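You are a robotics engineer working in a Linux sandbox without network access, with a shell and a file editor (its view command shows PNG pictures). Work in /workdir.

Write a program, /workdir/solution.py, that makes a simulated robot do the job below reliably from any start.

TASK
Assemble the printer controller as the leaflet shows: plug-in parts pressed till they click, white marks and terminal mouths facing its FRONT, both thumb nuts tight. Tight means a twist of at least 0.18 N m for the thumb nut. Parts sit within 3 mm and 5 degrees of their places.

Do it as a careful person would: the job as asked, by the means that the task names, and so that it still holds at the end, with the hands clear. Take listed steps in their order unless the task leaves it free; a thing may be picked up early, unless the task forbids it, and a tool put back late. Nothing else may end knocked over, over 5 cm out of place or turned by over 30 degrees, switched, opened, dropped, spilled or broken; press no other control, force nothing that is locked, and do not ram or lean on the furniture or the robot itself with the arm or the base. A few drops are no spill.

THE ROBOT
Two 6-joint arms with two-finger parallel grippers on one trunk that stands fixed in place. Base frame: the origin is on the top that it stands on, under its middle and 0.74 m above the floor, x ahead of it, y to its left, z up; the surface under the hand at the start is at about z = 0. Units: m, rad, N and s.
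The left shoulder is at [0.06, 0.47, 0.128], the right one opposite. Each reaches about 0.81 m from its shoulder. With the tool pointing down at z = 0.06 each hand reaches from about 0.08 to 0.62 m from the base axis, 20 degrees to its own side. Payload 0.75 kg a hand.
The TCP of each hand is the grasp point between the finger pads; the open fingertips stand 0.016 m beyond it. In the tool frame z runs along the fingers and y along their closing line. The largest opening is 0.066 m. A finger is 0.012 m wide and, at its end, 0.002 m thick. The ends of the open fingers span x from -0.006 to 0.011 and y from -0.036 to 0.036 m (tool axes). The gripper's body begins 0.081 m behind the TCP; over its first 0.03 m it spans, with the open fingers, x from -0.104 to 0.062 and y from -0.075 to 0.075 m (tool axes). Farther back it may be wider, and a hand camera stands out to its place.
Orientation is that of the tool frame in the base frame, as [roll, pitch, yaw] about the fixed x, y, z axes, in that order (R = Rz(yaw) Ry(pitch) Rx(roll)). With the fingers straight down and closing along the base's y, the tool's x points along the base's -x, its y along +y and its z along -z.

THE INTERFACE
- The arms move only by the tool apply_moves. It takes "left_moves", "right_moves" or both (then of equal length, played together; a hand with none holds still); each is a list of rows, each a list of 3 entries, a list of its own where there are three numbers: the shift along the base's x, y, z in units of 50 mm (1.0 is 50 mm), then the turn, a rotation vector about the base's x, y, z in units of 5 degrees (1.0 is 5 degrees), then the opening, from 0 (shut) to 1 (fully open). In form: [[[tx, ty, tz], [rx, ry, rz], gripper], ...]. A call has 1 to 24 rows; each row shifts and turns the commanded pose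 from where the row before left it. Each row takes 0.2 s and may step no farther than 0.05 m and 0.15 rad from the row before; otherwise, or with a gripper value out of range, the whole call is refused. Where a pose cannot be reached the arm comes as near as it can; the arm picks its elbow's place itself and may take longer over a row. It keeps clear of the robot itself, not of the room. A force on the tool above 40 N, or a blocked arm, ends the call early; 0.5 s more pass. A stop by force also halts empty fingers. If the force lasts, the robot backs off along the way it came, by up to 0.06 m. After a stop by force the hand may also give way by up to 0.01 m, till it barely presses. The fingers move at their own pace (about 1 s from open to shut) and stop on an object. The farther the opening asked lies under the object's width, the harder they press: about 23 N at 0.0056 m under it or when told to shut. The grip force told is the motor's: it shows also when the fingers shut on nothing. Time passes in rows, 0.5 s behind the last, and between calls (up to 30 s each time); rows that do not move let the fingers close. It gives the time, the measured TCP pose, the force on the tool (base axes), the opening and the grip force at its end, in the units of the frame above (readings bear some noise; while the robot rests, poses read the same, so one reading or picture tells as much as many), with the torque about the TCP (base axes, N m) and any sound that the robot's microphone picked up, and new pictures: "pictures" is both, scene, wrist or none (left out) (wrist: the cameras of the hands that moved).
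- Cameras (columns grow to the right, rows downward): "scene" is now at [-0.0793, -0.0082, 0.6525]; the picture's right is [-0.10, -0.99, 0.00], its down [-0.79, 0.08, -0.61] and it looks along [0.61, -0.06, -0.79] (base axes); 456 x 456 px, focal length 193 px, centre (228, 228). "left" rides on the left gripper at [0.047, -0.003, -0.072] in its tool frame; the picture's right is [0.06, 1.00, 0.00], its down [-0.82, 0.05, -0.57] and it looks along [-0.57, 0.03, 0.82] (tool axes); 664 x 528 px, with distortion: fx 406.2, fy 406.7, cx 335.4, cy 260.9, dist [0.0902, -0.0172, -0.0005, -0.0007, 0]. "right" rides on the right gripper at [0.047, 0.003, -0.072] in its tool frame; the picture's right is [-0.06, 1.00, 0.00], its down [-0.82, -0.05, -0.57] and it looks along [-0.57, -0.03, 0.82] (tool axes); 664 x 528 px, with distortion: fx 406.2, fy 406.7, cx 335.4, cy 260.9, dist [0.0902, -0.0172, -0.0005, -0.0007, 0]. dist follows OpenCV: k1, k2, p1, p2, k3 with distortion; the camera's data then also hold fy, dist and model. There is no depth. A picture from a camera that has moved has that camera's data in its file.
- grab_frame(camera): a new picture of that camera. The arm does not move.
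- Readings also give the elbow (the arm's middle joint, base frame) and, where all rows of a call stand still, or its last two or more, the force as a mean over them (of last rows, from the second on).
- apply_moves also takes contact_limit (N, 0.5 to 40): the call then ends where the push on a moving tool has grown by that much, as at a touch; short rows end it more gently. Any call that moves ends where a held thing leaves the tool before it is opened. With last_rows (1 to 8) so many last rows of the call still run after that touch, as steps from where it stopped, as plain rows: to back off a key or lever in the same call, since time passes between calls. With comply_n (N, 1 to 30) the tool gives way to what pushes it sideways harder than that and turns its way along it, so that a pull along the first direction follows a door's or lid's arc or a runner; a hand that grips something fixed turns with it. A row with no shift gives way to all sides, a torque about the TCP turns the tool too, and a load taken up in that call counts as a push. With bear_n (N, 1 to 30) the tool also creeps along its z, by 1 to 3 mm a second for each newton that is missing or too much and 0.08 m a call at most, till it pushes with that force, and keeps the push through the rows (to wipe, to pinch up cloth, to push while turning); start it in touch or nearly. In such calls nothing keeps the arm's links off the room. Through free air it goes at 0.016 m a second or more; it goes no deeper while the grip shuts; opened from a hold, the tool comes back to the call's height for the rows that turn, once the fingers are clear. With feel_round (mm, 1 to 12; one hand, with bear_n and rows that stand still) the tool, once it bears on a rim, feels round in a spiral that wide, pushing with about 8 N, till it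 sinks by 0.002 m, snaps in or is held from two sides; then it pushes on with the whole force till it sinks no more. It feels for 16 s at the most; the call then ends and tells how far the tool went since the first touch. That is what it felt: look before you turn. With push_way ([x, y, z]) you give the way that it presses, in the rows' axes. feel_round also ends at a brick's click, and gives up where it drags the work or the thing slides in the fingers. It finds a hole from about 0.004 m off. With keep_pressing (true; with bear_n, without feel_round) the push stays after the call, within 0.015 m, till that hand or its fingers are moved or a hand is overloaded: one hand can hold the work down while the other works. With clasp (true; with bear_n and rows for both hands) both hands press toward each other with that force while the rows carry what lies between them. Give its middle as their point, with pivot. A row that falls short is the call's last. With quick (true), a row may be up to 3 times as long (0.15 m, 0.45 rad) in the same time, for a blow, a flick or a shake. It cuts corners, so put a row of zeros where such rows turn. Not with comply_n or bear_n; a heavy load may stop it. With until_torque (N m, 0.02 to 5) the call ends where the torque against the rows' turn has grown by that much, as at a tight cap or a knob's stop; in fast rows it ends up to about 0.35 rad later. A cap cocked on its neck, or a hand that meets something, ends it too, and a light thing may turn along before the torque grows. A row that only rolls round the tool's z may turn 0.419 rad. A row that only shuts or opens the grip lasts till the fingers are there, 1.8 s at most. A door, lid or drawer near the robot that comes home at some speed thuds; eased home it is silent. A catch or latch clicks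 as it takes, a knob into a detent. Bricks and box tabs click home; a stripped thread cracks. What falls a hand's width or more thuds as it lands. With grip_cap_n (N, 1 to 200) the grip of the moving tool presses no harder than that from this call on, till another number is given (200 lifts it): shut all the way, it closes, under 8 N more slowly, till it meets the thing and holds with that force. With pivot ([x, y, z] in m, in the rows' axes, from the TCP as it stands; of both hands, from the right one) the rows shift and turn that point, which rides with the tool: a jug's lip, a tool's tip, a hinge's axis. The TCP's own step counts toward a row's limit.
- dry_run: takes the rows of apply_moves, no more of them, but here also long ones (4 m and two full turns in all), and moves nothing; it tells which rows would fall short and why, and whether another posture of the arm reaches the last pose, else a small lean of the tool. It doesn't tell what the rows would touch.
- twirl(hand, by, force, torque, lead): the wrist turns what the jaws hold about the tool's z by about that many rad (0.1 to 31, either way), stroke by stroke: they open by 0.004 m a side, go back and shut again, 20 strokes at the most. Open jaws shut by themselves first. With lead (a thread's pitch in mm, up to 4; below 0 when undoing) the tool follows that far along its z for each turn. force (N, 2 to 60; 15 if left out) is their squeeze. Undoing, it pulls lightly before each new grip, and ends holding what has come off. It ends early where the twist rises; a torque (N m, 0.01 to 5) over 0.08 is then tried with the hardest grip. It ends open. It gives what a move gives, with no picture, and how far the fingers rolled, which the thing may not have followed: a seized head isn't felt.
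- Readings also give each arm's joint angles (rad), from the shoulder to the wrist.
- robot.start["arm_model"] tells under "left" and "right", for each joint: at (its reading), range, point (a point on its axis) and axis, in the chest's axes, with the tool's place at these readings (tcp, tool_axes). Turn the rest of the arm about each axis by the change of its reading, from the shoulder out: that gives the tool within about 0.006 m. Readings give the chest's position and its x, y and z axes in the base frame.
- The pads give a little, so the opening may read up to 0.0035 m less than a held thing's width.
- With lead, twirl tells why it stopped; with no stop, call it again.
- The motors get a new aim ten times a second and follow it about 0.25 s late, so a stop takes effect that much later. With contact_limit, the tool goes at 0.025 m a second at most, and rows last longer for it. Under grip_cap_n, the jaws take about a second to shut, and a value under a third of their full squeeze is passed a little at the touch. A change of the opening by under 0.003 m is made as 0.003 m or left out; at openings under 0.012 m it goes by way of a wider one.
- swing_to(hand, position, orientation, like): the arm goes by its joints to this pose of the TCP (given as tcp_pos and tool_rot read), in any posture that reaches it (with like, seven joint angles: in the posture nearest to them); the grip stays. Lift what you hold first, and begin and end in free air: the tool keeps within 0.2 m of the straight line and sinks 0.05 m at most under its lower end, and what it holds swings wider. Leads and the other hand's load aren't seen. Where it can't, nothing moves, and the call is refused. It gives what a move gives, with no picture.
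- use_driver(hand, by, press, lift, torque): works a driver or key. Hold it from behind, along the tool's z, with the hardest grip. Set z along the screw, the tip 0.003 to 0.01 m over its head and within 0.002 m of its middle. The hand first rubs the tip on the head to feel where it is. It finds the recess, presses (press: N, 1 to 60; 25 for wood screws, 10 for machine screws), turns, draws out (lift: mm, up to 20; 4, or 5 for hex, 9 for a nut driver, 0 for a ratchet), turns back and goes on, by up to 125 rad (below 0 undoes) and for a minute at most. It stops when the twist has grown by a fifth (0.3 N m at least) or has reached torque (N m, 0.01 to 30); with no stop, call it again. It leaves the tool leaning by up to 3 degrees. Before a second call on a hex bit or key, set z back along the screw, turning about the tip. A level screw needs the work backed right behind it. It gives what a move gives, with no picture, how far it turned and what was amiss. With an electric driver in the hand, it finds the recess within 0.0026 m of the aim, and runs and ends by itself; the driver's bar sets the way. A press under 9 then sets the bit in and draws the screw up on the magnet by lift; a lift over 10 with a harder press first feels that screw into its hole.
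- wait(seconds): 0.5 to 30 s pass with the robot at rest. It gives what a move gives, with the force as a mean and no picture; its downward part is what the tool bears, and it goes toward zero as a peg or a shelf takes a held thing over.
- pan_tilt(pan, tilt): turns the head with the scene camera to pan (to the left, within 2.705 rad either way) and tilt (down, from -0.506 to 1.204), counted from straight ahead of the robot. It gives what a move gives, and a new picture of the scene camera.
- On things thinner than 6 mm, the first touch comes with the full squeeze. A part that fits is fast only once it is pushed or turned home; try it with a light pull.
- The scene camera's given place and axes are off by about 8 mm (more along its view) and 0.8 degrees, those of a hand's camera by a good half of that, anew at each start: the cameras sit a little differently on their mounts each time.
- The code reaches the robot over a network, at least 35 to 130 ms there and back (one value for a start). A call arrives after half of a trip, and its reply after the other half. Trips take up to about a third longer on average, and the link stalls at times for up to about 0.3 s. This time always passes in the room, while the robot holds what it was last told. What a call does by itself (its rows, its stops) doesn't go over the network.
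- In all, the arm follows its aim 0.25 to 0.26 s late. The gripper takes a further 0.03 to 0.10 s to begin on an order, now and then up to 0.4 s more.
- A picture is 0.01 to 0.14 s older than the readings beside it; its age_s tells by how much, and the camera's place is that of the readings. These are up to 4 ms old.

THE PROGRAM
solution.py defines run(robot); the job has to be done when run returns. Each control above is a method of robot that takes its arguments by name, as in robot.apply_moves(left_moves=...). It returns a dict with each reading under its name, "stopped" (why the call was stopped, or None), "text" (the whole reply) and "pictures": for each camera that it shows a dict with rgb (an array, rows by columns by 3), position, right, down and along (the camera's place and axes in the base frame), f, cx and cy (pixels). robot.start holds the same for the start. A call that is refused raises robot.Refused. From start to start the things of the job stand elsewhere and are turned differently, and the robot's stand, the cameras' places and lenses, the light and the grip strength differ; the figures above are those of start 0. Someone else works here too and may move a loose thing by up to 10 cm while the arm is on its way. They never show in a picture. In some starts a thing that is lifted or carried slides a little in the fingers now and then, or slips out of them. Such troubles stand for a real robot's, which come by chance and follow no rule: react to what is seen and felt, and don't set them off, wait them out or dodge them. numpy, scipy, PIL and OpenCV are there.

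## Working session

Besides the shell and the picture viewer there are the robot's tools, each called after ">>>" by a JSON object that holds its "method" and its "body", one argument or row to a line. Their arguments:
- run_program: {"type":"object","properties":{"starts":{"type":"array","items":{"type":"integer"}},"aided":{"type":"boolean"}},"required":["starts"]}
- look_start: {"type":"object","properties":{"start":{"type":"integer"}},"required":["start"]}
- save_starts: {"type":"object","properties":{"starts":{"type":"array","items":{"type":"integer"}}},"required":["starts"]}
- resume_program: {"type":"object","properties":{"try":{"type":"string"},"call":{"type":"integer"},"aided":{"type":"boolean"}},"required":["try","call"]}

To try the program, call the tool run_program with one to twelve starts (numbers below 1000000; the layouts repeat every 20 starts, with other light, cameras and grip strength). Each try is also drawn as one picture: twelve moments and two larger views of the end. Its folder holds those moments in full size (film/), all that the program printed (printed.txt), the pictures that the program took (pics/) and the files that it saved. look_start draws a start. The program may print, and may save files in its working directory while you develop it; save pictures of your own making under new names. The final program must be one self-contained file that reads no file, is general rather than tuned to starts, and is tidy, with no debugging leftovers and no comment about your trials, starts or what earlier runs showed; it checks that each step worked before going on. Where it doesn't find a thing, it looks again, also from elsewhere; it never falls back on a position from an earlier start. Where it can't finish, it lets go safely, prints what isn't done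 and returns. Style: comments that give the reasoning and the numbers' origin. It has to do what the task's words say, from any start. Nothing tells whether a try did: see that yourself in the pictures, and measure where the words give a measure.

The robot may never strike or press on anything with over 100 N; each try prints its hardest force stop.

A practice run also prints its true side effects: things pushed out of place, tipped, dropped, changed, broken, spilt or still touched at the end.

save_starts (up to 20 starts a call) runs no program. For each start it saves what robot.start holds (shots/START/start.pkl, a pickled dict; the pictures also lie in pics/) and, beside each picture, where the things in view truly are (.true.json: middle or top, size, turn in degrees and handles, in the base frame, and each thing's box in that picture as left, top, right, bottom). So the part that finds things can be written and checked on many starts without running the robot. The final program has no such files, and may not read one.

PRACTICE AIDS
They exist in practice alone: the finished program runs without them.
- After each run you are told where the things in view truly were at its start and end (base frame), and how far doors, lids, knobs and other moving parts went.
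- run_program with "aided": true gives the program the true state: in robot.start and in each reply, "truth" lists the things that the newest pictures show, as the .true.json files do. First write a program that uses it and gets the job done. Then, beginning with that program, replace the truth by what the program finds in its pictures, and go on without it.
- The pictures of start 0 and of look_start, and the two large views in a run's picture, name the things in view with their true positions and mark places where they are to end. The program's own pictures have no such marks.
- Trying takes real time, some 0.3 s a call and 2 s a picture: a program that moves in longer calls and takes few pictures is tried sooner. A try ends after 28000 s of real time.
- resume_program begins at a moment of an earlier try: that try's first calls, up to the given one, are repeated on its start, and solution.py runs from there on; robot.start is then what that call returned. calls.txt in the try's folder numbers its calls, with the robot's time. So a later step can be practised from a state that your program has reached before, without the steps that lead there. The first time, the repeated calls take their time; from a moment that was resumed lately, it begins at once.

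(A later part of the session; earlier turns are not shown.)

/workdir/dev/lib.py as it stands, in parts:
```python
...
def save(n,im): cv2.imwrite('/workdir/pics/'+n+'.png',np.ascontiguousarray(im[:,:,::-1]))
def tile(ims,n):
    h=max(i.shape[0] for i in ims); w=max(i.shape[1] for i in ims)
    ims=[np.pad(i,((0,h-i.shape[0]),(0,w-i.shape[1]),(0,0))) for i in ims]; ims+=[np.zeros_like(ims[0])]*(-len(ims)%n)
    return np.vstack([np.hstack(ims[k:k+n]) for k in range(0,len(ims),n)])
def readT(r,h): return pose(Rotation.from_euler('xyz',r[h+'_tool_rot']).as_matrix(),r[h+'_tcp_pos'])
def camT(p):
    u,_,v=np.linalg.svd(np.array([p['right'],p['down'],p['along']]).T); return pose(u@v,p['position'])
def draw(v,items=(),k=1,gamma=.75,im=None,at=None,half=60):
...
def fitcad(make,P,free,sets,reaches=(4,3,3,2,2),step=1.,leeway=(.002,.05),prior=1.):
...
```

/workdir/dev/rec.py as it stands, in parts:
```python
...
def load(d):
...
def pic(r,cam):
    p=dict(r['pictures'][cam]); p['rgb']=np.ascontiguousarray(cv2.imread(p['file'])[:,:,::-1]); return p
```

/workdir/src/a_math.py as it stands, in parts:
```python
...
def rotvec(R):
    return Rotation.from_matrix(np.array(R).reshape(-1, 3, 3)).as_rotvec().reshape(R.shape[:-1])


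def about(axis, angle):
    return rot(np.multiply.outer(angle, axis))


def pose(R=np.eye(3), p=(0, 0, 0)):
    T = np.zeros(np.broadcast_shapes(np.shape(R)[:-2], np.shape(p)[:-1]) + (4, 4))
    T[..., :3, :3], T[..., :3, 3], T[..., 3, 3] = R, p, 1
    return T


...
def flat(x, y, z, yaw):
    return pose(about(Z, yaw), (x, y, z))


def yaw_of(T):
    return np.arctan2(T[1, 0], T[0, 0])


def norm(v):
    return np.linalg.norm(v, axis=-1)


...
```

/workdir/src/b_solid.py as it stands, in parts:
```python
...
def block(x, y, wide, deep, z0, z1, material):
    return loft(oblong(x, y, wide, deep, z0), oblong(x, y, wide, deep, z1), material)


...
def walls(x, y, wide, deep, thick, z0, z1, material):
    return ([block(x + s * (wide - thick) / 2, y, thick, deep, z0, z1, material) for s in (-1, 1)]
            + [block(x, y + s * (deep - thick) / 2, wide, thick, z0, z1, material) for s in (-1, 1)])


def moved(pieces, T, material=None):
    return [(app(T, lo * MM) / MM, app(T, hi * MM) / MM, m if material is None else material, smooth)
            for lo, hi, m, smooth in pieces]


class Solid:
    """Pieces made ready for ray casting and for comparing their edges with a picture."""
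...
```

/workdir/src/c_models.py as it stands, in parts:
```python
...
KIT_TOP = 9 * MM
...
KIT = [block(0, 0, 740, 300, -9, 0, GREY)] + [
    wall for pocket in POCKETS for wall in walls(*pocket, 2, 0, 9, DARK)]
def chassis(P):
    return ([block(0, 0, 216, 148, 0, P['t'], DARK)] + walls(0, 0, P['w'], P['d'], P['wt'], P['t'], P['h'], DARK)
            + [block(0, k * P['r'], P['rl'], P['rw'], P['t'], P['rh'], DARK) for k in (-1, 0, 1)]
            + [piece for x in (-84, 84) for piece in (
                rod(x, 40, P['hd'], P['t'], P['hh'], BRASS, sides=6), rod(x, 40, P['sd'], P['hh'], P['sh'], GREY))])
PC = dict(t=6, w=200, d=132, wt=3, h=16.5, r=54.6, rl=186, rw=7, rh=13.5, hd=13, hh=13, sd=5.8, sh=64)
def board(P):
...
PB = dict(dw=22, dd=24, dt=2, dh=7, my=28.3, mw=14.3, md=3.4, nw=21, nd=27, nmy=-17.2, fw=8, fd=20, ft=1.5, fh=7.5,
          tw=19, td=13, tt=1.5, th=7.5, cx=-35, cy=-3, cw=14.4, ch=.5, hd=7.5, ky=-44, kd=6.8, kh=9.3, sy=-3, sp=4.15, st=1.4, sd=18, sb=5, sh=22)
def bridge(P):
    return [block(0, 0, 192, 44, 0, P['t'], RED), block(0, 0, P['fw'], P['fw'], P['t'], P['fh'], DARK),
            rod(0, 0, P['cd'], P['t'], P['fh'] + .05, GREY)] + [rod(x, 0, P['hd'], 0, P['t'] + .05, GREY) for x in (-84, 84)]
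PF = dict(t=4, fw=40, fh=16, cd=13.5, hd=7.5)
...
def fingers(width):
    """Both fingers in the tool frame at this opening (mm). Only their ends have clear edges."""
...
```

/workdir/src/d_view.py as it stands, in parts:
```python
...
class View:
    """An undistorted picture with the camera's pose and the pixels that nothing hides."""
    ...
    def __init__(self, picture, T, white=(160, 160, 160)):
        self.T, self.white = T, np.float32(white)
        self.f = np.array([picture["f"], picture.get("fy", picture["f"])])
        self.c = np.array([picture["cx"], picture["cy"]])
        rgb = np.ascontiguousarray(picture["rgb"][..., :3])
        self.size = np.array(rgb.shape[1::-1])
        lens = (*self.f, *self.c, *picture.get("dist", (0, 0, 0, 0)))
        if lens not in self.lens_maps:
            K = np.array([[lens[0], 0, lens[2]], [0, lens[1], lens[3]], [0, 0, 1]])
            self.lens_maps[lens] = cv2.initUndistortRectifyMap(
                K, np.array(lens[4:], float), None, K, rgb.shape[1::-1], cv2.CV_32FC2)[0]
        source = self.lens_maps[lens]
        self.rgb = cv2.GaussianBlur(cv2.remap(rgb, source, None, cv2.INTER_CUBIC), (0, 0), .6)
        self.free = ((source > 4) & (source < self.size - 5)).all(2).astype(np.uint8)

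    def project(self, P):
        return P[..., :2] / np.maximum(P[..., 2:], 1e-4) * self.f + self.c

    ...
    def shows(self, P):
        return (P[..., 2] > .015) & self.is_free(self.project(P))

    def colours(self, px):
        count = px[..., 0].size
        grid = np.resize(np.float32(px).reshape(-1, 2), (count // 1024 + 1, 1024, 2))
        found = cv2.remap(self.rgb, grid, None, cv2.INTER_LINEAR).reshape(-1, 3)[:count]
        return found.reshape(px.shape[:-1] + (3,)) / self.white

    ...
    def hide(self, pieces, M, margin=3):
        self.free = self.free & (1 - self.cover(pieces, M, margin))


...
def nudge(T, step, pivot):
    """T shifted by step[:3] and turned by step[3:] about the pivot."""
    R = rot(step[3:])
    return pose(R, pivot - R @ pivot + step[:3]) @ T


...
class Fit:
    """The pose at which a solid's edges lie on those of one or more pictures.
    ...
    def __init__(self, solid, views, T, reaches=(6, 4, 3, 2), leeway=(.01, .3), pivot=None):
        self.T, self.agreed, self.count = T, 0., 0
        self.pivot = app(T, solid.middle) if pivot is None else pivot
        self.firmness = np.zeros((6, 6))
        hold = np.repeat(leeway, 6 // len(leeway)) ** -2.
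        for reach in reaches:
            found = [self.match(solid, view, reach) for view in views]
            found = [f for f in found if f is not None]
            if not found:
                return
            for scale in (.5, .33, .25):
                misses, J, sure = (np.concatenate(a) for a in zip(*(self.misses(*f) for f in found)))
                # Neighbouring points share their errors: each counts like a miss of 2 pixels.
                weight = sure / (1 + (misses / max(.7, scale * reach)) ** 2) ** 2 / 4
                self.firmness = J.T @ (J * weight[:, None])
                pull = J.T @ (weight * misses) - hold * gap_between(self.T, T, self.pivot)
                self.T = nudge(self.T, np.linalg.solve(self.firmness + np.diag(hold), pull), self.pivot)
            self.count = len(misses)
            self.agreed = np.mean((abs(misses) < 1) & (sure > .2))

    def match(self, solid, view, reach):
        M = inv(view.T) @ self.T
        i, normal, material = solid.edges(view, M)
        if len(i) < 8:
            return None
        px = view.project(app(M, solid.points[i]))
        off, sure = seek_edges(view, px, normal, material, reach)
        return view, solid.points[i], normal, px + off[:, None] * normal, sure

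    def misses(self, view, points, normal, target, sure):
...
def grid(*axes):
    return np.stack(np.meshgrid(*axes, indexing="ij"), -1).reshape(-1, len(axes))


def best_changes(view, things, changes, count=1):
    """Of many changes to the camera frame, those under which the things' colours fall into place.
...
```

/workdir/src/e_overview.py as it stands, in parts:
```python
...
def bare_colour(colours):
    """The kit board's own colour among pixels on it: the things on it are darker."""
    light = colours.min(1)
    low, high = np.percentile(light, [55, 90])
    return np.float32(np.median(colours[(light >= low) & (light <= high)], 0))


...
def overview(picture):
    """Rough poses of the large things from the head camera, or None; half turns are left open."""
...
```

View /workdir/pics/a.png

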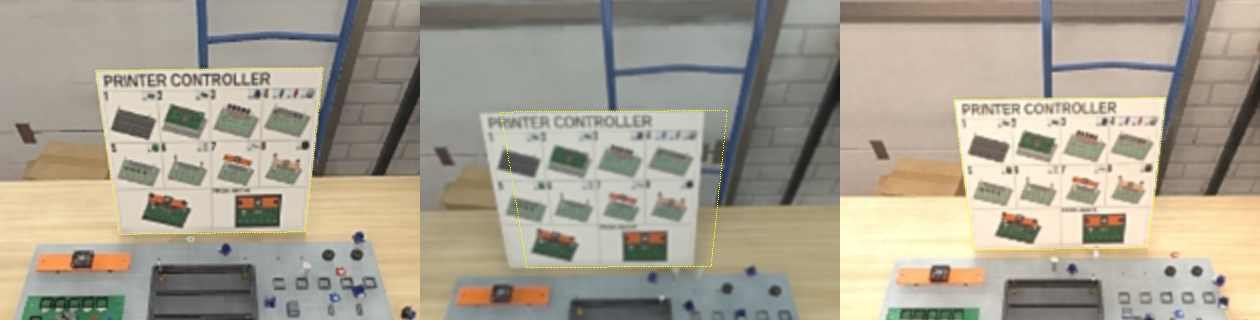

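```bash
cd /workdir
cat >> src/c_models.py <<'E'


LEAFLET = moved([block(0, 0, 426, 2, 0, 305, WHITE)], pose(about(X, -29 * DEG)))
CHASSIS, BOARD, BRIDGE = chassis(PC), board(PB), bridge(PF)
HALF_TURN = pose(about(Z, np.pi))
LANDMARKS = {"kit": Solid(KIT, 2.5), "chassis": Solid(CHASSIS, 2.5), "board": Solid(BOARD, 2), "bridge": Solid(BRIDGE, 1.5)}
E
cat >> src/e_overview.py <<'E'


def find_leaflet(view, kit):
    """The leaflet leans on the table somewhere behind the kit board."""
    solid = Solid(LEAFLET, 4)
    fits = [Fit(solid, [view], kit @ pose(p=(x, y, -KIT_TOP)), (8, 5, 3, 2), (.03, .03, 1e-5, 1e-5, 1e-5, .05))
            for x in np.arange(-.15, .16, .03) for y in (.18, .22)]
    return max(fits, key=lambda fit: fit.agreed)
E
cat > src/f_calibration.py <<'E'


# ------------------------------------------------------------ calibration

class Kinematics:
    """Where an arm's tool and camera truly are, given the joint angles that it reads.

    The errors are an offset in each joint, a shift and turn of the camera on
    its mount and a shift and turn of the shoulder. SPREAD holds their usual
    sizes; together they make the millimetres and 2 to 6 degrees of the data sheet.
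    """
    SPREAD = np.r_[np.array([1.5, .7, .7, 4, 1.5, 1.5]) * DEG, [5 * MM] * 3, [.4 * DEG] * 3,
                   6 * MM, 6 * MM, 3 * MM, [.4 * DEG] * 3]

    def __init__(self, side, given_mount):
        self.side, self.given_mount, self.white = side, given_mount, None
        self.set_errors(np.zeros(18))

    def set_errors(self, errors):
        self.errors = errors
        self.mount = self.given_mount @ pose(rot(errors[9:12]), errors[6:9])
        self.base = nudge(np.eye(4), errors[12:18], SHOULDER[self.side])

    def tool_at(self, q):
        return self.base @ fk(self.side, q + self.errors[:6])

    def camera_at(self, q):
        return self.tool_at(q) @ self.mount

    def joints_for(self, T):
        return ik(self.side, inv(self.base) @ T) - self.errors[:6]


class Shot(View):
    """A hand camera's picture, with the joint angles and the opening it was taken at."""

    def __init__(self, arm, picture, q, width):
        super().__init__(picture, arm.camera_at(q), (160, 160, 160) if arm.white is None else arm.white)
        self.arm, self.q, self.width = arm, q, width
        self.hide(fingers(width / MM), inv(arm.mount), 6)


class Sighting:
    """A fitted thing as the camera saw it, and how far that can be trusted in each way."""

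    def __init__(self, name, shot, fit):
        self.name, self.arm, self.q = name, shot.arm, shot.q
        self.M, self.pivot = inv(shot.T) @ fit.T, app(inv(shot.T), fit.pivot)
        R = np.kron(np.eye(2), shot.T[:3, :3])
        # However sharp the picture, the error model itself is good to 0.3 mm and 0.1 degrees only.
        doubt = np.linalg.inv(R.T @ fit.firmness @ R + np.eye(6)) + np.diag(np.repeat([.3 * MM, .1 * DEG], 3) ** 2)
        self.scale = np.linalg.cholesky(np.linalg.inv(doubt)).T


def adjust(arms, places, sightings):
    """The arms' errors and the places of the things on the table that explain all sightings best."""
    names = list(places)
    first = np.array([[*places[n][:2, 3], yaw_of(places[n])] for n in names])
    spread = np.r_[np.tile(Kinematics.SPREAD, len(arms)), np.tile([.03, .03, .05], len(names))]
    groups = [[s for s in sightings if s.arm is arm] for arm in arms]
    groups = [[np.array([getattr(s, key) for s in group]) for key in ("q", "M", "pivot", "scale", "name")]
              for group in groups]

    def misses(values):
        errors, moves = np.split(values * spread, [18 * len(arms)])
        for name, (x, y, yaw) in zip(names, first + moves.reshape(-1, 3)):
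            places[name] = flat(x, y, places[name][2, 3], yaw)
        out = [values]
        for arm, own, (q, M, pivot, scale, seen) in zip(arms, errors.reshape(-1, 18), groups):
            arm.set_errors(own)
            if len(q):
                tools = arm.tool_at(q)
                things = np.array([places.get(name, tool) for name, tool in zip(seen, tools)])
                D = inv(tools @ arm.mount) @ things @ inv(M)
                gap = np.c_[np.einsum("nij,nj->ni", D[:, :3, :3], pivot) + D[:, :3, 3] - pivot, rotvec(D[:, :3, :3])]
                miss = np.einsum("nij,nj->ni", scale, gap)
                size = np.sum(miss ** 2, 1, keepdims=True) / 30 + 1e-9      # a false match counts little
                out.append((miss * np.sqrt(np.log1p(size) / size)).ravel())
        return np.concatenate(out)

    guess = np.r_[np.concatenate([arm.errors for arm in arms]), np.zeros(first.size)] / spread
    return misses(least_squares(misses, guess, method="lm", ftol=1e-4).x)[len(guess):].reshape(-1, 6)


def sight_fingers(shot):
    """The open fingers show where the camera sits on its mount."""
    solid, whole = Solid(fingers(shot.width / MM), .3), View.__new__(View)
    whole.__dict__.update(shot.__dict__, free=shot.lit)
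    tool, steps = shot.T @ inv(shot.arm.mount), np.arange(-12, 13) * MM
    change = best_changes(whole, [(solid, tool)], pose(p=grid(steps, steps, 1.5 * steps[::2])))[0]
    fit = Fit(solid, [whole], shot.T @ change @ inv(shot.T) @ tool, (8, 5, 3, 2), (.004, .006), app(tool, .01 * Z))
    return Sighting("fingers", shot, fit), fit.agreed


def sight_landmarks(shot, places, votes, rough):
    """Sightings of the large things in one picture.

    With a rough arm the picture is first swung until their colours fall into
    place. Each is tried both ways round; votes count which way fitted better.
    """
    changes = [np.eye(4)]
    if rough:
        swing = np.arange(-10, 10.1, .8) * DEG
        things = [(LANDMARKS[name], T) for name, T in places.items()]
        changes += best_changes(shot, things, pose(rot(grid(swing, swing, swing[::2]))), 2)
    tried = []
    for change in changes:
        found = {}
        for name, T in places.items():
            ways = [T, T @ HALF_TURN] if abs(votes[name]) < 200 and name != "bridge" else [T]
            found[name] = [Fit(LANDMARKS[name], [shot], shot.T @ change @ inv(shot.T) @ way,
                               (12, 8, 5, 3, 2) if rough else (5, 3, 2), (.01, .04)) for way in ways]
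        tried.append((sum(max(0, *(fit.merit for fit in fits)) for fits in found.values()), found))
    sightings = []
    for name, fits in max(tried, key=lambda t: t[0])[1].items():
        best = max(fits, key=lambda fit: fit.merit)
        if best.count > 50 and best.agreed > .55:
            votes[name] += fits[0].merit - fits[-1].merit
            if best is not fits[0]:
                best.T = best.T @ HALF_TURN
            sightings.append(Sighting(name, shot, best))
    return sightings
E
python - <<'E'
s=open('/workdir/src/d_view.py').read()
s=s.replace("        self.free = ((source > 4) & (source < self.size - 5)).all(2).astype(np.uint8)","        self.free = self.lit = ((source > 4) & (source < self.size - 5)).all(2).astype(np.uint8)")
s=s.replace('''    def match(self, solid, view, reach):''','''    @property
    def merit(self):
        return self.count * (2 * self.agreed - 1)

    def match(self, solid, view, reach):''')
open('/workdir/src/d_view.py','w').write(s)
E
cd dev; cat > h1.py <<'E'
from lib import *
def mat_white(shots,places):
    g=app(places['kit'],grid(np.arange(-.35,.351,.01),np.arange(-.13,.131,.01),[0])); cs=[]
    for name in('chassis','board','bridge'):
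        c=LANDMARKS[name].corners.max(0); g=g[(abs(app(inv(places[name]),g))[:,:2]>c[:2]+.015).any(1)]
    for v in shots:
        P=app(inv(v.T),g); cs.append(v.colours(v.project(P[v.shows(P)]))*v.white)
    return bare_colour(np.vstack(cs))
def calibrate(s,verbose=True):
    L=load(f'009_start{s}'); r=[r for r in L if r['tag']=='scene'][0]
    view,places=overview(pic(r,'scene')); lf=find_leaflet(view,places['kit']); arms={}
    for h in('left','right'):
        Cs=np.array([inv(readT(r,h))@camT(r['pictures'][h]) for r in L[:1]]); arms[h]=Kinematics(h,Cs[0])
    mk=lambda r,h: Shot(arms[h],pic(r,h),ik(h,readT(r,h)),r[h+'_grip_width'])
    sights=[]; votes={n:0 for n in places}; t0=time.time(); allshots=[]; A=list(arms.values())
    for h,arm in arms.items():
        shots=[mk(r,h) for r in L if r['tag']=='survey' and h in r['pictures']]; arm.white=mat_white(shots,places)
        sg,ag=sight_fingers(mk([r for r in L if r['tag']=='fingers' and h in r['pictures']][0],h)); sights.append(sg); adjust(A,places,sights)
        shots=[mk(r,h) for r in L if r['tag']=='survey' and h in r['pictures']]
        if h=='right': shots=shots[::-1]
        allshots+=shots; n=0; log=[]
        for v in shots:
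            v.T=arm.camera_at(v.q); new=sight_landmarks(v,places,votes,n<3); sights+=new; n+=len(new)>0; log.append(''.join(x.name[:2] for x in new))
            for name in votes:
                if votes[name]<0:
                    votes[name]*=-1; places[name]=places[name]@HALF_TURN
                    for x in sights:
                        if x.name==name: x.M=x.M@HALF_TURN
            if new and n<6: adjust(A,places,sights)
        if verbose: print(s,h,'fing %.2f'%ag,arm.white,log)
    adjust(A,places,sights); sights=[x for x in sights if x.name=='fingers']
    for v in allshots: v.T=v.arm.camera_at(v.q); sights+=sight_landmarks(v,places,votes,False)
    m=adjust(A,places,sights)
    if verbose: print('  t %.0f leaf %.2f'%(time.time()-t0,lf.agreed),'miss',np.percentile(norm(m),[50,90,100]),len(m),{k:round(v) for k,v in votes.items()},*[np.r_[places[k][:2,3]/MM,yaw_of(places[k])/DEG].round(1) for k in places])
    return L,arms,places,sights,mk
if __name__=='__main__':
  for s in map(int,sys.argv[1:]):
    L,arms,places,sights,mk=calibrate(s); pickle.dump(({h:(a.given_mount,a.errors,a.white) for h,a in arms.items()},places),open(f'cal{s}.pkl','wb'))
E
(python h1.py 2 4 5 6 8 > /tmp/o1 2>&1 & python h1.py 10 13 16 18 19 > /tmp/o2 2>&1; wait); cat /tmp/o1 /tmp/o2
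```

```text
2 left fing 0.71 [148. 156. 156.] ['kichbobr', 'kichbobr', 'kichbobr', 'kichbobr', 'kichbobr', 'kich', '', 'kichbobr']
2 right fing 0.72 [157. 171. 172.] ['kibobr', 'kichbobr', 'kich', 'kich', 'kichbo', 'ki', 'ki', '', 'ki', 'kichbo', 'ch', 'ki', 'ki']
  t 8 leaf 0.99 miss [1.97 3.37 5.51] 53 {'kit': 991, 'chassis': 345, 'board': 2921, 'bridge': 0} [351.7  14.1 -90.9] [356.4  14.2 -90.9] [293.1 265.7 -90.9] [440.7 263.5 -90.9]
4 left fing 0.69 [134. 148. 145.] ['kichbobr', 'kichbr', 'kichbr', 'kibr', 'kich', '', '', '']
4 right fing 0.71 [153. 163. 158.] ['kibr', 'kichbobr', 'kich', '', 'kich', 'ch', '', '', '', '', '', '', '']
  t 8 leaf 1.00 miss [3.53 5.43 5.8 ] 27 {'kit': 1235, 'chassis': 283, 'board': 2690, 'bridge': 0} [295.2  38.7 -89.6] [300.7  36.7 -89.7] [230.7 288.6 -89.8] [378.8 289.2 -89.5]
5 left fing 0.74 [159. 163. 163.] ['kichbobr', 'kibobr', 'kichbobr', 'kichbobr', 'ki', 'kichbo', 'ki', '']
5 right fing 0.70 [164. 174. 175.] ['kibobr', 'kibobr', 'ki', 'ch', 'ch', '', '', '', '', '', 'ch', '', '']
  t 8 leaf 0.96 miss [3.52 4.87 7.17] 38 {'kit': 1197, 'chassis': 272, 'board': 2813, 'bridge': 0} [341.7   1.3 -89.7] [346.6   0.  -89.9] [278.4 250.7 -89.7] [425.8 251.4 -89.6]
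6 left fing 0.67 [152.  161.5 157. ] ['kibo', 'kibo', 'kibo', 'kibo', 'kibo', 'kibo', 'ki', 'kibo']
6 right fing 0.70 [173. 181. 172.] ['kibo', 'kibo', 'ki', 'ki', 'kibo', 'ki', '', '', 'ki', 'kibo', '', 'ki', 'ki']
  t 9 leaf 0.97 miss [1.89 3.22 5.12] 33 {'kit': 1284, 'chassis': -12, 'board': 2476, 'bridge': 0} [340.5   5.6 -89.5] [319.1   6.8 -89.8] [275.5 255.9 -89.5] [404. 256. -90.]
8 left fing 0.65 [167. 181. 185.] ['kibobr', 'kichbobr', 'kibobr', 'kibobr', 'kibo', 'kibr', '', 'kibobr']
8 right fing 0.73 [187. 196. 198.] ['kibobr', 'kibobr', 'ki', 'ki', 'kibo', '', 'ki', '', 'ki', 'kibo', 'kich', 'ki', 'ki']
  t 9 leaf 0.99 miss [1.99 3.36 4.43] 43 {'kit': 949, 'chassis': 26, 'board': 2755, 'bridge': 0} [339.9  53.  -89.7] [336.   53.6 -89.7] [275.7 303.6 -89.7] [423.3 304.6 -89.6]
10 left fing 0.72 [138. 142. 134.] ['kibobr', 'kibobr', 'kichbobr', 'kichbobr', 'kibobr', 'kibo', 'kich', 'kibobr']
10 right fing 0.70 [156.  161.5 154. ] ['kibobr', 'kichbobr', 'kich', 'kich', 'kichbo', 'kich', 'ki', '', '', 'kichbr', 'kich', '', 'ki']
  t 8 leaf 0.99 miss [2.05 3.25 5.02] 56 {'kit': 1250, 'chassis': 237, 'board': 2622, 'bridge': 0} [339.4   3.5 -89.8] [344.1   3.8 -89.8] [276.1 254.  -89.8] [423.6 254.5 -89.8]
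13 left fing 0.69 [180. 185. 185.] ['kichbobr', 'kichbobr', 'kichbr', 'kichbobr', 'kichbobr', 'br', 'kich', 'kibobr']
13 right fing 0.71 [169. 174. 174.] ['kibobr', 'kichbobr', 'ki', 'kich', 'kichbo', 'kich', 'ki', 'ki', 'ki', 'kichbobr', 'kich', '', '']
  t 7 leaf 1.00 miss [2.2  3.48 5.08] 54 {'kit': 1313, 'chassis': 268, 'board': 1680, 'bridge': 0} [289.3   3.1 -89.6] [357.7  -4.2  79.4] [225.4 253.5 -89.6] [372.9 254.5 -89.6]
16 left fing 0.78 [134. 158. 169.] ['kichbobr', 'kibobr', 'kichbobr', 'kichbobr', 'kichbobr', 'kichbo', 'kich', 'kibr']
16 right fing 0.70 [130. 146. 152.] ['kibobr', 'kichbobr', 'ki', 'kich', 'kichbo', 'ch', 'ki', '', 'ki', 'kichbobr', 'kich', 'ki', 'ki']
  t 8 leaf 0.99 miss [2.09 4.06 4.77] 53 {'kit': 1406, 'chassis': 318, 'board': 2838, 'bridge': 0} [337.8   1.3 -90.4] [342.6   1.3 -90.5] [277.3 252.3 -90.4] [424.8 251.2 -90.5]
18 left fing 0.66 [133. 135. 131.] ['kichbobr', 'kichbobr', 'kichbobr', 'kichbobr', 'kichbobr', 'kichbo', 'kich', 'kibobr']
18 right fing 0.71 [160. 171. 168.] ['kibobr', 'kichbobr', 'kich', 'kich', 'kichbo', 'ki', 'ki', '', '', 'chbr', 'ch', 'ki', '']
  t 8 leaf 0.99 miss [2.27 3.23 5.2 ] 53 {'kit': 1269, 'chassis': 276, 'board': 2656, 'bridge': 0} [342.2   6.  -89.1] [347.    6.2 -89.1] [275.8 255.6 -89.1] [423.1 257.9 -89.1]
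19 left fing 0.77 [190. 202. 215.] ['kibobr', 'kibobr', 'kibobr', 'kibobr', 'kibobr', 'kibo', '', 'kibobr']
19 right fing 0.70 [172. 186. 199.] ['kibobr', 'kibobr', 'kibr', 'ki', 'kibo', 'ki', 'ki', 'ki', 'ki', 'kibo', 'ki', 'ki', 'ki']
  t 9 leaf 1.00 miss [2.09 3.21 4.74] 44 {'kit': 1295, 'chassis': 59, 'board': 3022, 'bridge': 0} [335.7  -3.3 -90.4] [353.   10.  -90.2] [274.8 248.  -90.4] [422.4 246.9 -90.4]
```

```bash
cd /workdir/dev; cat >> lib.py <<'E'
def calibrated(s):
    L=load(f'009_start{s}'); c,places=pickle.load(open(f'/workdir/dev/cal{s}.pkl','rb')); arms={}
    for h,(m,e,w) in c.items(): a=arms[h]=Kinematics(h,m); a.set_errors(e); a.white=w
    return L,arms,places,lambda r,h: Shot(arms[h],pic(r,h),ik(h,readT(r,h)),r[h+'_grip_width'])
E
cat > h2.py <<'E'
from lib import *
ims=[]
for s,h,k in ((10,'left',4),(13,'right',12)):
    L,arms,places,mk=calibrated(s); v=mk([r for r in L if r['tag']=='survey' and h in r['pictures']][k],h)
    f=Fit(LANDMARKS['chassis'],[v],places['chassis']); print(f.agreed,f.count)
    ims.append(draw(v,[(Solid(CHASSIS,3),f.T)],1.6,.6,at=f.T[:3,3],half=190))
save('a',tile(ims,2))
E
python h2.py
```

```text
0.5853324194653873 1459
0.5789473684210527 1406
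```

View /workdir/pics/a.png

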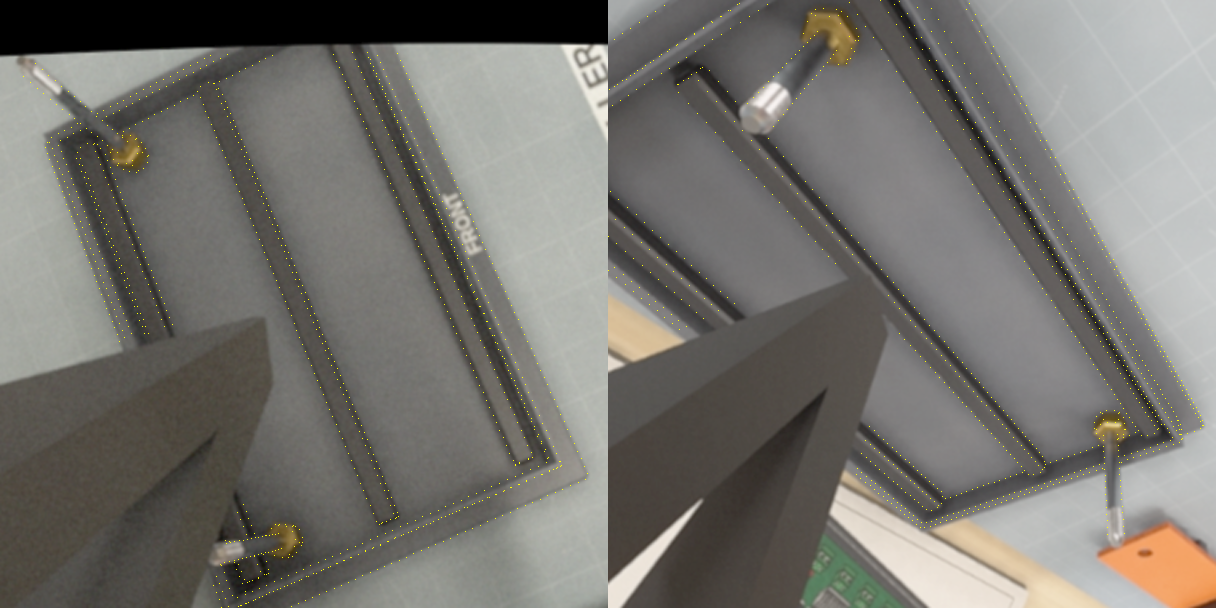

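```bash
cd /workdir; python - <<'E'
s=open('/workdir/src/d_view.py').read()
s=s.replace('''            self.count = len(misses)
            self.agreed = np.mean((abs(misses) < 1) & (sure > .2))''','''            # A crease within one material may well be too faint to see; it counts only where it shows.
            due = (sure > .2) | np.concatenate([f[-1] for f in found])
            self.count = due.sum()
            self.agreed = np.sum((abs(misses) < 1) & (sure > .2)) / max(self.count, 1)''')
s=s.replace("zip(*(self.misses(*f) for f in found))","zip(*(self.misses(*f[:-1]) for f in found))")
s=s.replace("return view, solid.points[i], normal, px + off[:, None] * normal, sure\n","return view, solid.points[i], normal, px + off[:, None] * normal, sure, material[0] != material[1]\n")
open('/workdir/src/d_view.py','w').write(s)
E
cd dev; (python h1.py 2 4 5 6 8 > /tmp/o1 2>&1 & python h1.py 10 13 16 18 19 > /tmp/o2 2>&1; wait); cat /tmp/o1 /tmp/o2 | cut -c1-200 | tr -d "',"
```

```text
2 left fing 0.90 [148. 156. 156.] [kichbobr kichbobr kichbobr kichbobr kichbobr kich ch kichbobr]
2 right fing 0.90 [157. 171. 172.] [kibobr kichbobr kich kich kichbo kich ki  ki kichbo ch ki ki]
  t 9 leaf 0.99 miss [1.88 3.43 5.48] 54 {kit: 661 chassis: 317 board: 2341 bridge: 0} [351.7  14.1 -90.9] [356.5  14.3 -90.9] [293.1 265.8 -90.9] [440.7 263.6 -90.9]
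4 left fing 0.93 [134. 148. 145.] [kichbobr kichbobr kichbr kichbr ki  ch ch]
4 right fing 0.91 [153. 163. 158.] [kichbr kichbobr ki  kichbo ch ch   chbo ch ki ]
  t 8 leaf 1.00 miss [3.69 5.43 6.29] 39 {kit: 880 chassis: 361 board: 2108 bridge: 0} [293.4  39.1 -90. ] [298.   37.4 -90. ] [231.2 289.5 -90.2] [378.5 289.3 -89.9]
5 left fing 0.92 [159. 163. 163.] [kichbobr kibobr kichbobr kichbobr ki kich kich ]
5 right fing 0.91 [164. 174. 175.] [kibobr kichbobr kich ch ch ch   ki kibr ch  ]
  t 8 leaf 0.96 miss [3.55 5.51 6.34] 44 {kit: 815 chassis: 296 board: 2203 bridge: 0} [342.5   2.1 -89.8] [347.5   1.3 -90. ] [279.1 252.  -89.9] [426.6 252.3 -89.8]
6 left fing 0.93 [152.  161.5 157. ] [kibobr kibobr kichbobr kibobr kibo kibo ki kibo]
6 right fing 0.95 [174. 182. 173.] [kibobr kibobr kich ki kibo ki   ki kibobr  ki ki]
  t 9 leaf 0.97 miss [1.68 3.18 5.12] 45 {kit: 942 chassis: 63 board: 2007 bridge: 0} [340.2   5.6 -89.4] [317.4   5.3  90.5] [275.1 255.9 -89.4] [422.6 257.4 -89.4]
8 left fing 0.91 [167. 181. 185.] [kibobr kichbobr kichbobr kibobr kibo kichbr ch kichbobr]
8 right fing 0.91 [187. 196. 198.] [kibobr kichbobr ki ki kibo  ki  ki kibo kich ki ki]
  t 9 leaf 0.99 miss [2.03 3.57 5.67] 48 {kit: 670 chassis: 226 board: 2144 bridge: 0} [339.8  52.8 -89.7] [336.5  53.6  90.3] [275.7 303.5 -89.7] [423.2 304.5 -89.6]
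10 left fing 0.88 [138. 142. 134.] [kichbobr kichbobr kichbobr kichbobr kibobr kichbo kich kichbobr]
10 right fing 0.90 [156. 162. 154.] [kibobr kichbobr kich kich kichbo kich ki  ki kichbr kich  ki]
  t 9 leaf 0.99 miss [2.22 4.34 5.55] 56 {kit: 881 chassis: 234 board: 2035 bridge: 0} [339.5   3.3 -89.8] [344.3  -2.7 -89.8] [276.2 254.1 -89.8] [423.6 254.6 -89.8]
13 left fing 0.96 [180. 185. 185.] [kichbobr kichbobr kichbr kichbobr kichbobr chbr kich kichbobr]
13 right fing 0.93 [169. 174. 174.] [kibobr kichbobr kich kich kichbo kich ki ki ki kichbobr kich  ]
  t 8 leaf 1.00 miss [2.21 3.51 5.08] 56 {kit: 946 chassis: 207 board: 1196 bridge: 0} [289.3   3.1 -89.6] [357.7  -4.1  79.4] [225.4 253.5 -89.6] [372.9 254.5 -89.6]
16 left fing 0.85 [134. 158. 169.] [kichbobr kibobr kichbobr kichbobr kichbobr kichbo kich kibobr]
16 right fing 0.92 [130. 147. 152.] [bobr kichbobr kich kich kichbo ch ki  ki kichbobr kich ki ki]
  t 9 leaf 0.99 miss [2.09 4.02 4.79] 55 {kit: 1061 chassis: 310 board: 2195 bridge: 0} [337.8   1.3 -90.4] [342.7   1.3 -90.5] [277.3 252.3 -90.4] [424.8 251.2 -90.5]
18 left fing 0.89 [133. 135. 131.] [kichbobr kichbobr kichbobr kichbobr kichbobr kichbo kich kichbobr]
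18 right fing 0.91 [160. 171. 168.] [kibobr kichbobr kich kich chbo ch ki   chbobr ch ki ]
  t 9 leaf 0.99 miss [2.17 3.44 5.16] 55 {kit: 874 chassis: 226 board: 2034 bridge: 0} [342.3   6.4 -89.1] [347.1   6.4 -89.1] [275.9 255.9 -89.1] [423.2 258.3 -89.1]
19 left fing 0.85 [190. 202. 215.] [kichbobr kibobr kichbobr kibobr kichbobr kichbo ki kichbobr]
19 right fing 0.91 [172. 186. 199.] [kichbobr kichbobr kibr ki kibo ki ki ki ki kichbo ki kich ki]
  t 9 leaf 1.00 miss [2.21 3.36 4.96] 54 {kit: 956 chassis: 209 board: 2348 bridge: 0} [335.6  -3.1 -90.4] [352.4 -12.7 -90.2] [274.8 248.2 -90.4] [422.3 247.1 -90.4]
```

```bash
cd /workdir/dev; cat > h3.py <<'E'
from lib import *
for s in (2,4,5,6,8,10,13,16,18,19):
    L=load(f'009_start{s}')
    print(s,[{k:v for k,v in L[0]['pictures'][h].items() if k in('f','fy','cx','cy','dist','model')}.values() for h in('right',)],L[0]['pictures']['scene']['f'],pic(L[0],'right')['rgb'].shape)
for s in (2,4,5,6):
    L,arms,places,mk=calibrated(s)
    for a in arms.values(): print(s,(a.errors/a.SPREAD).round(1))
E
python h3.py
```

```text
2 [dict_values([406.2, 335.4, 260.9, 406.7, array([ 0.09, -0.02, -0.  , -0.  ,  0.  ]), 'radial'])] 183.6 (528, 664, 3)
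4 [dict_values([406.2, 335.4, 260.9, 406.7, array([ 0.09, -0.02, -0.  , -0.  ,  0.  ]), 'radial'])] 179.3 (528, 664, 3)
5 [dict_values([406.2, 335.4, 260.9, 406.7, array([ 0.09, -0.02, -0.  , -0.  ,  0.  ]), 'radial'])] 176.9 (528, 664, 3)
6 [dict_values([406.2, 335.4, 260.9, 406.7, array([ 0.09, -0.02, -0.  , -0.  ,  0.  ]), 'radial'])] 193.7 (528, 664, 3)
8 [dict_values([406.2, 335.4, 260.9, 406.7, array([ 0.09, -0.02, -0.  , -0.  ,  0.  ]), 'radial'])] 223.5 (528, 664, 3)
10 [dict_values([406.2, 335.4, 260.9, 406.7, array([ 0.09, -0.02, -0.  , -0.  ,  0.  ]), 'radial'])] 199.4 (528, 664, 3)
13 [dict_values([406.2, 335.4, 260.9, 406.7, array([ 0.09, -0.02, -0.  , -0.  ,  0.  ]), 'radial'])] 225.9 (528, 664, 3)
16 [dict_values([406.2, 335.4, 260.9, 406.7, array([ 0.09, -0.02, -0.  , -0.  ,  0.  ]), 'radial'])] 192.3 (528, 664, 3)
18 [dict_values([406.2, 335.4, 260.9, 406.7, array([ 0.09, -0.02, -0.  , -0.  ,  0.  ]), 'radial'])] 174.5 (528, 664, 3)
19 [dict_values([406.2, 335.4, 260.9, 406.7, array([ 0.09, -0.02, -0.  , -0.  ,  0.  ]), 'radial'])] 199.8 (528, 664, 3)
2 [-0.  -1.2 -0.6 -0.3 -2.2  2.2 -0.1 -0.4 -1.2 -0.3 -0.7  0.1 -0.1  0.  -0.9  0.3  1.5 -0. ]
2 [-0.2  0.3 -0.1 -0.3 -0.5  1.  -0.2  1.4  0.4 -0.1 -0.5  0.   0.1 -0.   0.  -0.1 -0.7 -0.1]
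4 [-0.3  0.2 -0.2  0.4  0.8 -1.7  0.6 -0.  -1.6 -0.9 -0.4  0.2  0.2 -0.2 -0.8 -1.7 -0.  -0.1]
4 [ 1.2  1.2 -1.7 -1.2  0.2  3.  -0.6 -0.5 -2.1  1.2 -2.   0.8 -0.2  0.2 -2.   2.  -0.5  0.3]
5 [-0.7 -0.4 -0.3  1.  -0.2  0.3 -0.7  0.3  1.1  0.4 -0.8  0.  -0.2 -0.4 -0.5 -0.1  1.1 -0.2]
5 [-0.2 -0.8 -1.2  0.1  0.9  1.   1.  -0.4  0.8  0.2 -1.5 -0.4  0.2  0.4 -1.6 -1.   0.8 -0.1]
6 [-0.5 -0.3 -0.3  1.1  1.1  2.  -0.4 -0.7  1.  -0.8  0.9  0.1 -0.1 -0.1 -1.   1.4 -0.5 -0.1]
6 [ 0.1 -0.3 -0.3  0.4 -0.6 -1.1  1.  -0.2 -0.3 -0.1 -0.3  0.2  0.1  0.1 -0.1 -0.1  0.2  0. ]
```

```bash
cd /workdir/dev; cat > h4.py <<'E'
from lib import *
for s in map(int,sys.argv[1:]):
    L,arms,places,mk=calibrated(s)
    for h,arm in arms.items():
        rs=[r for r in L if r['tag']=='survey' and h in r['pictures']]; ps=[pic(r,h) for r in rs]; x=np.zeros(5); Ts={}
        for it in range(5):
            H=np.diag(np.array([.02,.01,10,10,.05])**-2.); g=-H@x; ag=[]; View.lens_maps.clear()
            for k,(r,p) in enumerate(zip(rs,ps)):
                p=dict(p); p['f']*=1+x[0]; p['fy']*=1+x[0]+x[1]; p['cx']+=x[2]; p['cy']+=x[3]; p['dist']=p['dist']+[x[4],0,0,0,0]
                v=Shot(arm,p,ik(h,readT(r,h)),.066)
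                for name in ('board','kit'):
                    S=LANDMARKS[name]; f=Fit(S,[v],Ts.get((k,name),places[name]),(6,4,3,2) if it==0 else (3,2),(.01,.04))
                    if f.count<150 or f.agreed<.4: continue
                    Ts[k,name]=f.T; m=f.match(S,v,2); e,J,sure=f.misses(*m[:-1]); n=m[2]; u=m[3]-v.c; W=sure/(1+(e/.7)**2)**2/4
                    Bm=np.c_[(u*n).sum(1),u[:,1]*n[:,1],n,(u*n).sum(1)*((u/v.f)**2).sum(1)]
                    Ai=np.linalg.inv(J.T@(J*W[:,None])+np.eye(6)*100); C=J.T@(Bm*W[:,None]); b=J.T@(W*e)
                    H+=Bm.T@(Bm*W[:,None])-C.T@Ai@C; g+=Bm.T@(W*e)-C.T@Ai@b; ag.append(f.agreed)
            x+=np.linalg.solve(H,g)
        k=np.array([100,100,1,1,10]); print(s,h,x*k,np.sqrt(np.diag(np.linalg.inv(H)))*k,len(ag),np.mean(ag).round(2))
E
(python h4.py 2 4 5 6 8 > /tmp/o1 2>&1 & python h4.py 10 13 16 18 19 > /tmp/o2 2>&1; wait); cat /tmp/o1 /tmp/o2
```

```text
2 left [ 1.37 -0.05  0.37  2.04 -0.01] [1.02 0.16 1.36 2.43 0.03] 11 0.84
2 right [-0.16  0.16  0.49  0.83 -0.04] [0.59 0.16 1.13 2.1  0.03] 16 0.76
4 left [ 1.17  0.01  0.34  1.35 -0.  ] [1.13 0.28 1.71 3.21 0.04] 8 0.77
4 right [ 1.38 -0.13  0.16 -0.63 -0.05] [1.34 0.41 1.85 4.58 0.04] 9 0.67
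5 left [ 0.53 -0.12  0.25  2.75 -0.02] [0.91 0.21 1.47 2.23 0.03] 10 0.86
5 right [ 0.34  0.04  0.09  2.61 -0.03] [0.86 0.26 1.59 3.12 0.03] 14 0.69
6 left [ 0.69 -0.02 -0.1   2.72 -0.03] [0.86 0.14 1.37 1.87 0.03] 12 0.85
6 right [-0.12  0.18  0.49  1.55 -0.05] [0.67 0.15 1.19 2.41 0.03] 15 0.72
8 left [ 1.16 -0.16  0.47  2.21 -0.01] [0.97 0.16 1.5  2.3  0.03] 14 0.85
8 right [-0.66  0.07  0.9   0.65 -0.04] [0.59 0.14 1.19 2.04 0.03] 16 0.74
10 left [ 0.95 -0.09  0.61  3.36 -0.02] [0.9  0.14 1.38 1.9  0.03] 12 0.84
10 right [-0.12  0.33  0.54  1.36 -0.03] [0.6  0.15 1.19 2.36 0.03] 15 0.75
13 left [ 1.96 -0.21  1.12  3.84  0.02] [1.13 0.2  1.66 2.83 0.04] 11 0.8
13 right [-0.15  0.15 -1.64  1.19 -0.03] [0.61 0.14 1.13 2.19 0.03] 17 0.74
16 left [ 0.55 -0.07 -0.04  2.54  0.  ] [0.97 0.15 1.34 2.23 0.03] 12 0.84
16 right [-0.33  0.16  0.46  0.58 -0.02] [0.57 0.13 1.26 2.11 0.03] 15 0.73
18 left [ 2.48 -0.1   1.49  4.11  0.  ] [1.08 0.16 1.55 2.5  0.04] 14 0.8
18 right [-0.22  0.24  0.7   1.17 -0.04] [0.57 0.14 1.17 2.22 0.03] 15 0.73
19 left [ 1.31 -0.05 -0.08  3.25  0.  ] [0.91 0.15 1.33 2.19 0.03] 12 0.78
19 right [-0.35  0.27  0.81  0.14 -0.03] [0.56 0.14 1.22 1.86 0.02] 16 0.73
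```

```bash
cd /workdir/dev; cat > h5.py <<'E'
from h1 import *
for s in (5,):
    L,arms,places,sights,mk=calibrate(s,False)
    for x in sights:
        a=x.arm; t=a.tool_at(x.q); D=inv(t@a.mount)@places.get(x.name,t)@inv(x.M); g=np.r_[app(D,x.pivot)-x.pivot,rotvec(D[:3,:3])]
        if x.name in('board','fingers','chassis'): print(a.side[0],x.name[:2],x.q.round(1),(g[:3]/MM).round(1),(g[3:]/DEG).round(1),norm(x.scale@g).round(1))
E
python h5.py
```

```text
l fi [-0.2 -0.3  2.2 -0.1  1.6 -0.2] [1.9 1.2 0.1] [0.3 0.5 0.3] 8.7
r fi [ 0.2 -0.3  2.2  0.1  1.6  0.2] [-0.1  0.9  0.6] [0.  0.4 0.1] 4.2
l ch [-1.  -0.2  2.   0.2  1.6 -0. ] [ 3.6 -1.3 -0.9] [ 0.5  0.1 -0. ] 7.7
l bo [-1.  -0.2  2.   0.2  1.6 -0. ] [0.  0.3 0.3] [-0.1  0.1 -0.5] 4.3
l bo [-0.2  0.1  1.6 -0.2  1.6  0.3] [-0.  -1.2  0.1] [-0.2  0.2  0.6] 5.6
l ch [-0.8  0.6  1.   0.1  1.9 -0.5] [-0.1  0.4 -0.5] [ 0.6 -0.9  0.3] 2.4
l bo [-0.8  0.6  1.   0.1  1.9 -0.5] [-0.  -0.8  1.6] [-0.  -0.2  0.4] 2.7
l ch [-1.1  0.1  1.7 -0.   1.5 -1.2] [-0.5 -0.3  0.6] [-0.   0.4  0.4] 1.6
l bo [-1.1  0.1  1.7 -0.   1.5 -1.2] [0.2 0.7 0.3] [0.2 0.3 0.3] 4.0
l ch [-0.8  0.1  1.8 -0.7  1.  -1.5] [-0.6 -0.4 -0. ] [-0.9 -0.8 -0.1] 4.9
l ch [-1.   0.4  1.2 -0.   1.5 -0.9] [-0.5  0.2 -0.2] [ 0.7  0.1 -0.6] 5.1
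l ch [-0.8  0.8  0.5 -0.3  1.8 -0.5] [-0.6 -0.   0.8] [0.2 0.5 0.2] 2.6
l ch [-0.7  0.5  1.2 -0.1  2.1  0.1] [ 0.8 -3.  -3. ] [-0.4  0.3  0.2] 3.4
r bo [ 1.2  0.3  1.4 -0.   1.3  0.2] [-0.2 -0.9 -0. ] [-0.5 -0.2 -0.9] 3.7
r ch [ 1.   0.6  1.  -0.2  1.3 -0.6] [-0.8 -1.4 -0.1] [-0.8  0.5  0.8] 3.7
r bo [ 1.   0.6  1.  -0.2  1.3 -0.6] [-0.7 -0.4 -2.1] [-0.2 -0.6 -0.2] 3.5
r ch [ 0.9  0.2  1.7 -0.1  1.   0.1] [ 1.1 -1.8  3.2] [-0.2 -0.6 -0.1] 6.3
r ch [1.  0.3 1.3 0.1 1.6 0.9] [ 0.5 -0.3  0.3] [ 0.7 -0.4 -0.3] 3.5
r ch [1.1 0.  1.8 0.3 1.4 0.2] [-1.3 -4.1 -6.7] [1.3 0.4 0.6] 4.4
r ch [ 1.1  0.4  1.4 -0.1  2.  -0.5] [ 3.4 -0.3 -3.1] [-0.2 -0.4 -0.3] 5.1
r ch [ 0.4  0.1  1.8  0.2  1.5 -1.2] [-1.2 -1.  -1.3] [0.4 0.2 0.2] 4.6
r bo [ 0.4  0.1  1.8  0.2  1.5 -1.2] [-0.8 -2.4 -1.9] [0.4 0.6 0.4] 3.9
r ch [ 0.9  0.5  1.1 -0.5  1.8 -0.8] [0.8 1.  0.2] [-1.2  0.2 -0.1] 3.2
```

```bash
cd /workdir/dev; cat > h6.py <<'E'
from lib import *
which=sys.argv[1]
def kit(P):
    pk=([(P['dx'] + P['dp'] * k, P['dy'], P['dw'], P['dd']) for k in range(5)] + [(P['nx'], P['ny'], P['nw'], P['nd'])]
           + [(P['fx']+k*P['fp'], P['ny'], P['fw'], P['fd']) for k in (0,1)] + [(P['tx'] + P['tp'] * k, P['ty'], P['tw'], P['td']) for k in range(4)])
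    return [block(0, 0, 740, 300, -9, 0, GREY)] + [w for p in pk for w in walls(*p, P['t'], 0, P['h'], DARK)]
PK=dict(dx=155,dp=46,dy=30,dw=23,dd=25,nx=175,ny=-35,nw=22,nd=28,fx=250,fp=55,fw=9,fd=21,tx=165,tp=50,ty=-100,tw=20,td=14,t=2,h=9)
for name,make,P in [j for j in (('kit',kit,PK),('board',board,PB),('chassis',chassis,PC),('bridge',bridge,PF)) if j[0][:2] in which]:
    sets=[]
    for s in (2,13,16,18,10):
        L,arms,places,mk=calibrated(s)
        if s==10 and name=='chassis': continue
        for r in L:
            if r['tag'] in(('survey',) if name!='kit' else ('survey','close')):
                h='left' if 'left' in r['pictures'] else 'right'
                if name=='kit' and (h=='left' or r['n']%3): continue
                v=mk(r,h); f=Fit(LANDMARKS[name],[v],places[name],(4,3,2),(.002,.01))
                if f.agreed>.6 and f.count>200: sets.append([[v],f.T,None])
    print(name,len(sets)); fitcad(make,P,list(P),sets,(3,3,2,2,2),1.5,(.001,.005),prior=.7)
E
(python h6.py kibr > /tmp/o1 2>&1 & python h6.py boch > /tmp/o2 2>&1; wait); cat /tmp/o1 /tmp/o2
```

```text
Traceback (most recent call last):
  File "/workdir/dev/h6.py", line 17, in <module>
    v=mk(r,h); f=Fit(LANDMARKS[name],[v],places[name],(4,3,2),(.002,.01))
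  File "/workdir/dev/lib.py", line 56, in <lambda>
    return L,arms,places,lambda r,h: Shot(arms[h],pic(r,h),ik(h,readT(r,h)),r[h+'_grip_width'])
                                                  ~~~^^^^^
  File "/workdir/dev/rec.py", line 28, in pic
    p=dict(r['pictures'][cam]); p['rgb']=np.ascontiguousarray(cv2.imread(p['file'])[:,:,::-1]); return p
           ~~~~~~~~~~~~~^^^^^
KeyError: 'right'
board 49
dw=22.08(0.04), dd=23.79(0.03), dt=2.08(0.03), dh=7.12(0.04), my=28.29(0.04), mw=14.40(0.12), md=3.59(0.07), nw=20.83(0.10), nd=26.90(0.10), nmy=-16.96(0.11), fw=8.23(0.06), fd=20.07(0.07), ft=1.84(0.05), fh=7.59(0.06), tw=19.23(0.05), td=13.13(0.05), tt=1.83(0.04), th=7.58(0.06), cx=-34.99(0.07), cy=-2.96(0.06), cw=14.42(0.09), ch=0.64(0.16), hd=7.31(0.10), ky=-44.09(0.07), kd=6.92(0.11), kh=9.05(0.14), sy=-3.13(0.04), sp=4.30(0.01), st=1.80(0.04), sd=17.74(0.07), sb=4.62(0.19), sh=21.96(0.06)
agreed [0.8  0.76 0.8  0.77 0.8  0.71 0.79 0.76 0.71 0.74 0.73 0.6  0.75 0.7  0.73 0.65 0.69 0.67 0.74 0.78 0.67 0.78 0.79 0.77 0.69 0.66 0.73 0.62 0.72 0.76]
chassis 51
t=4.99(0.09), w=199.98(0.07), d=132.29(0.06), wt=3.37(0.03), h=15.54(0.09), r=54.60(0.02), rl=185.72(0.15), rw=7.20(0.03), rh=11.97(0.09), hd=13.12(0.09), hh=11.93(0.14), sd=5.60(0.06), sh=62.82(0.19)
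agreed [0.71 0.73 0.68 0.78 0.7  0.61 0.62 0.57 0.72 0.74 0.58 0.71 0.66 0.54 0.58 0.66 0.55 0.69 0.66 0.7  0.62 0.66 0.5  0.61 0.56 0.62 0.61 0.63 0.76 0.64]
```

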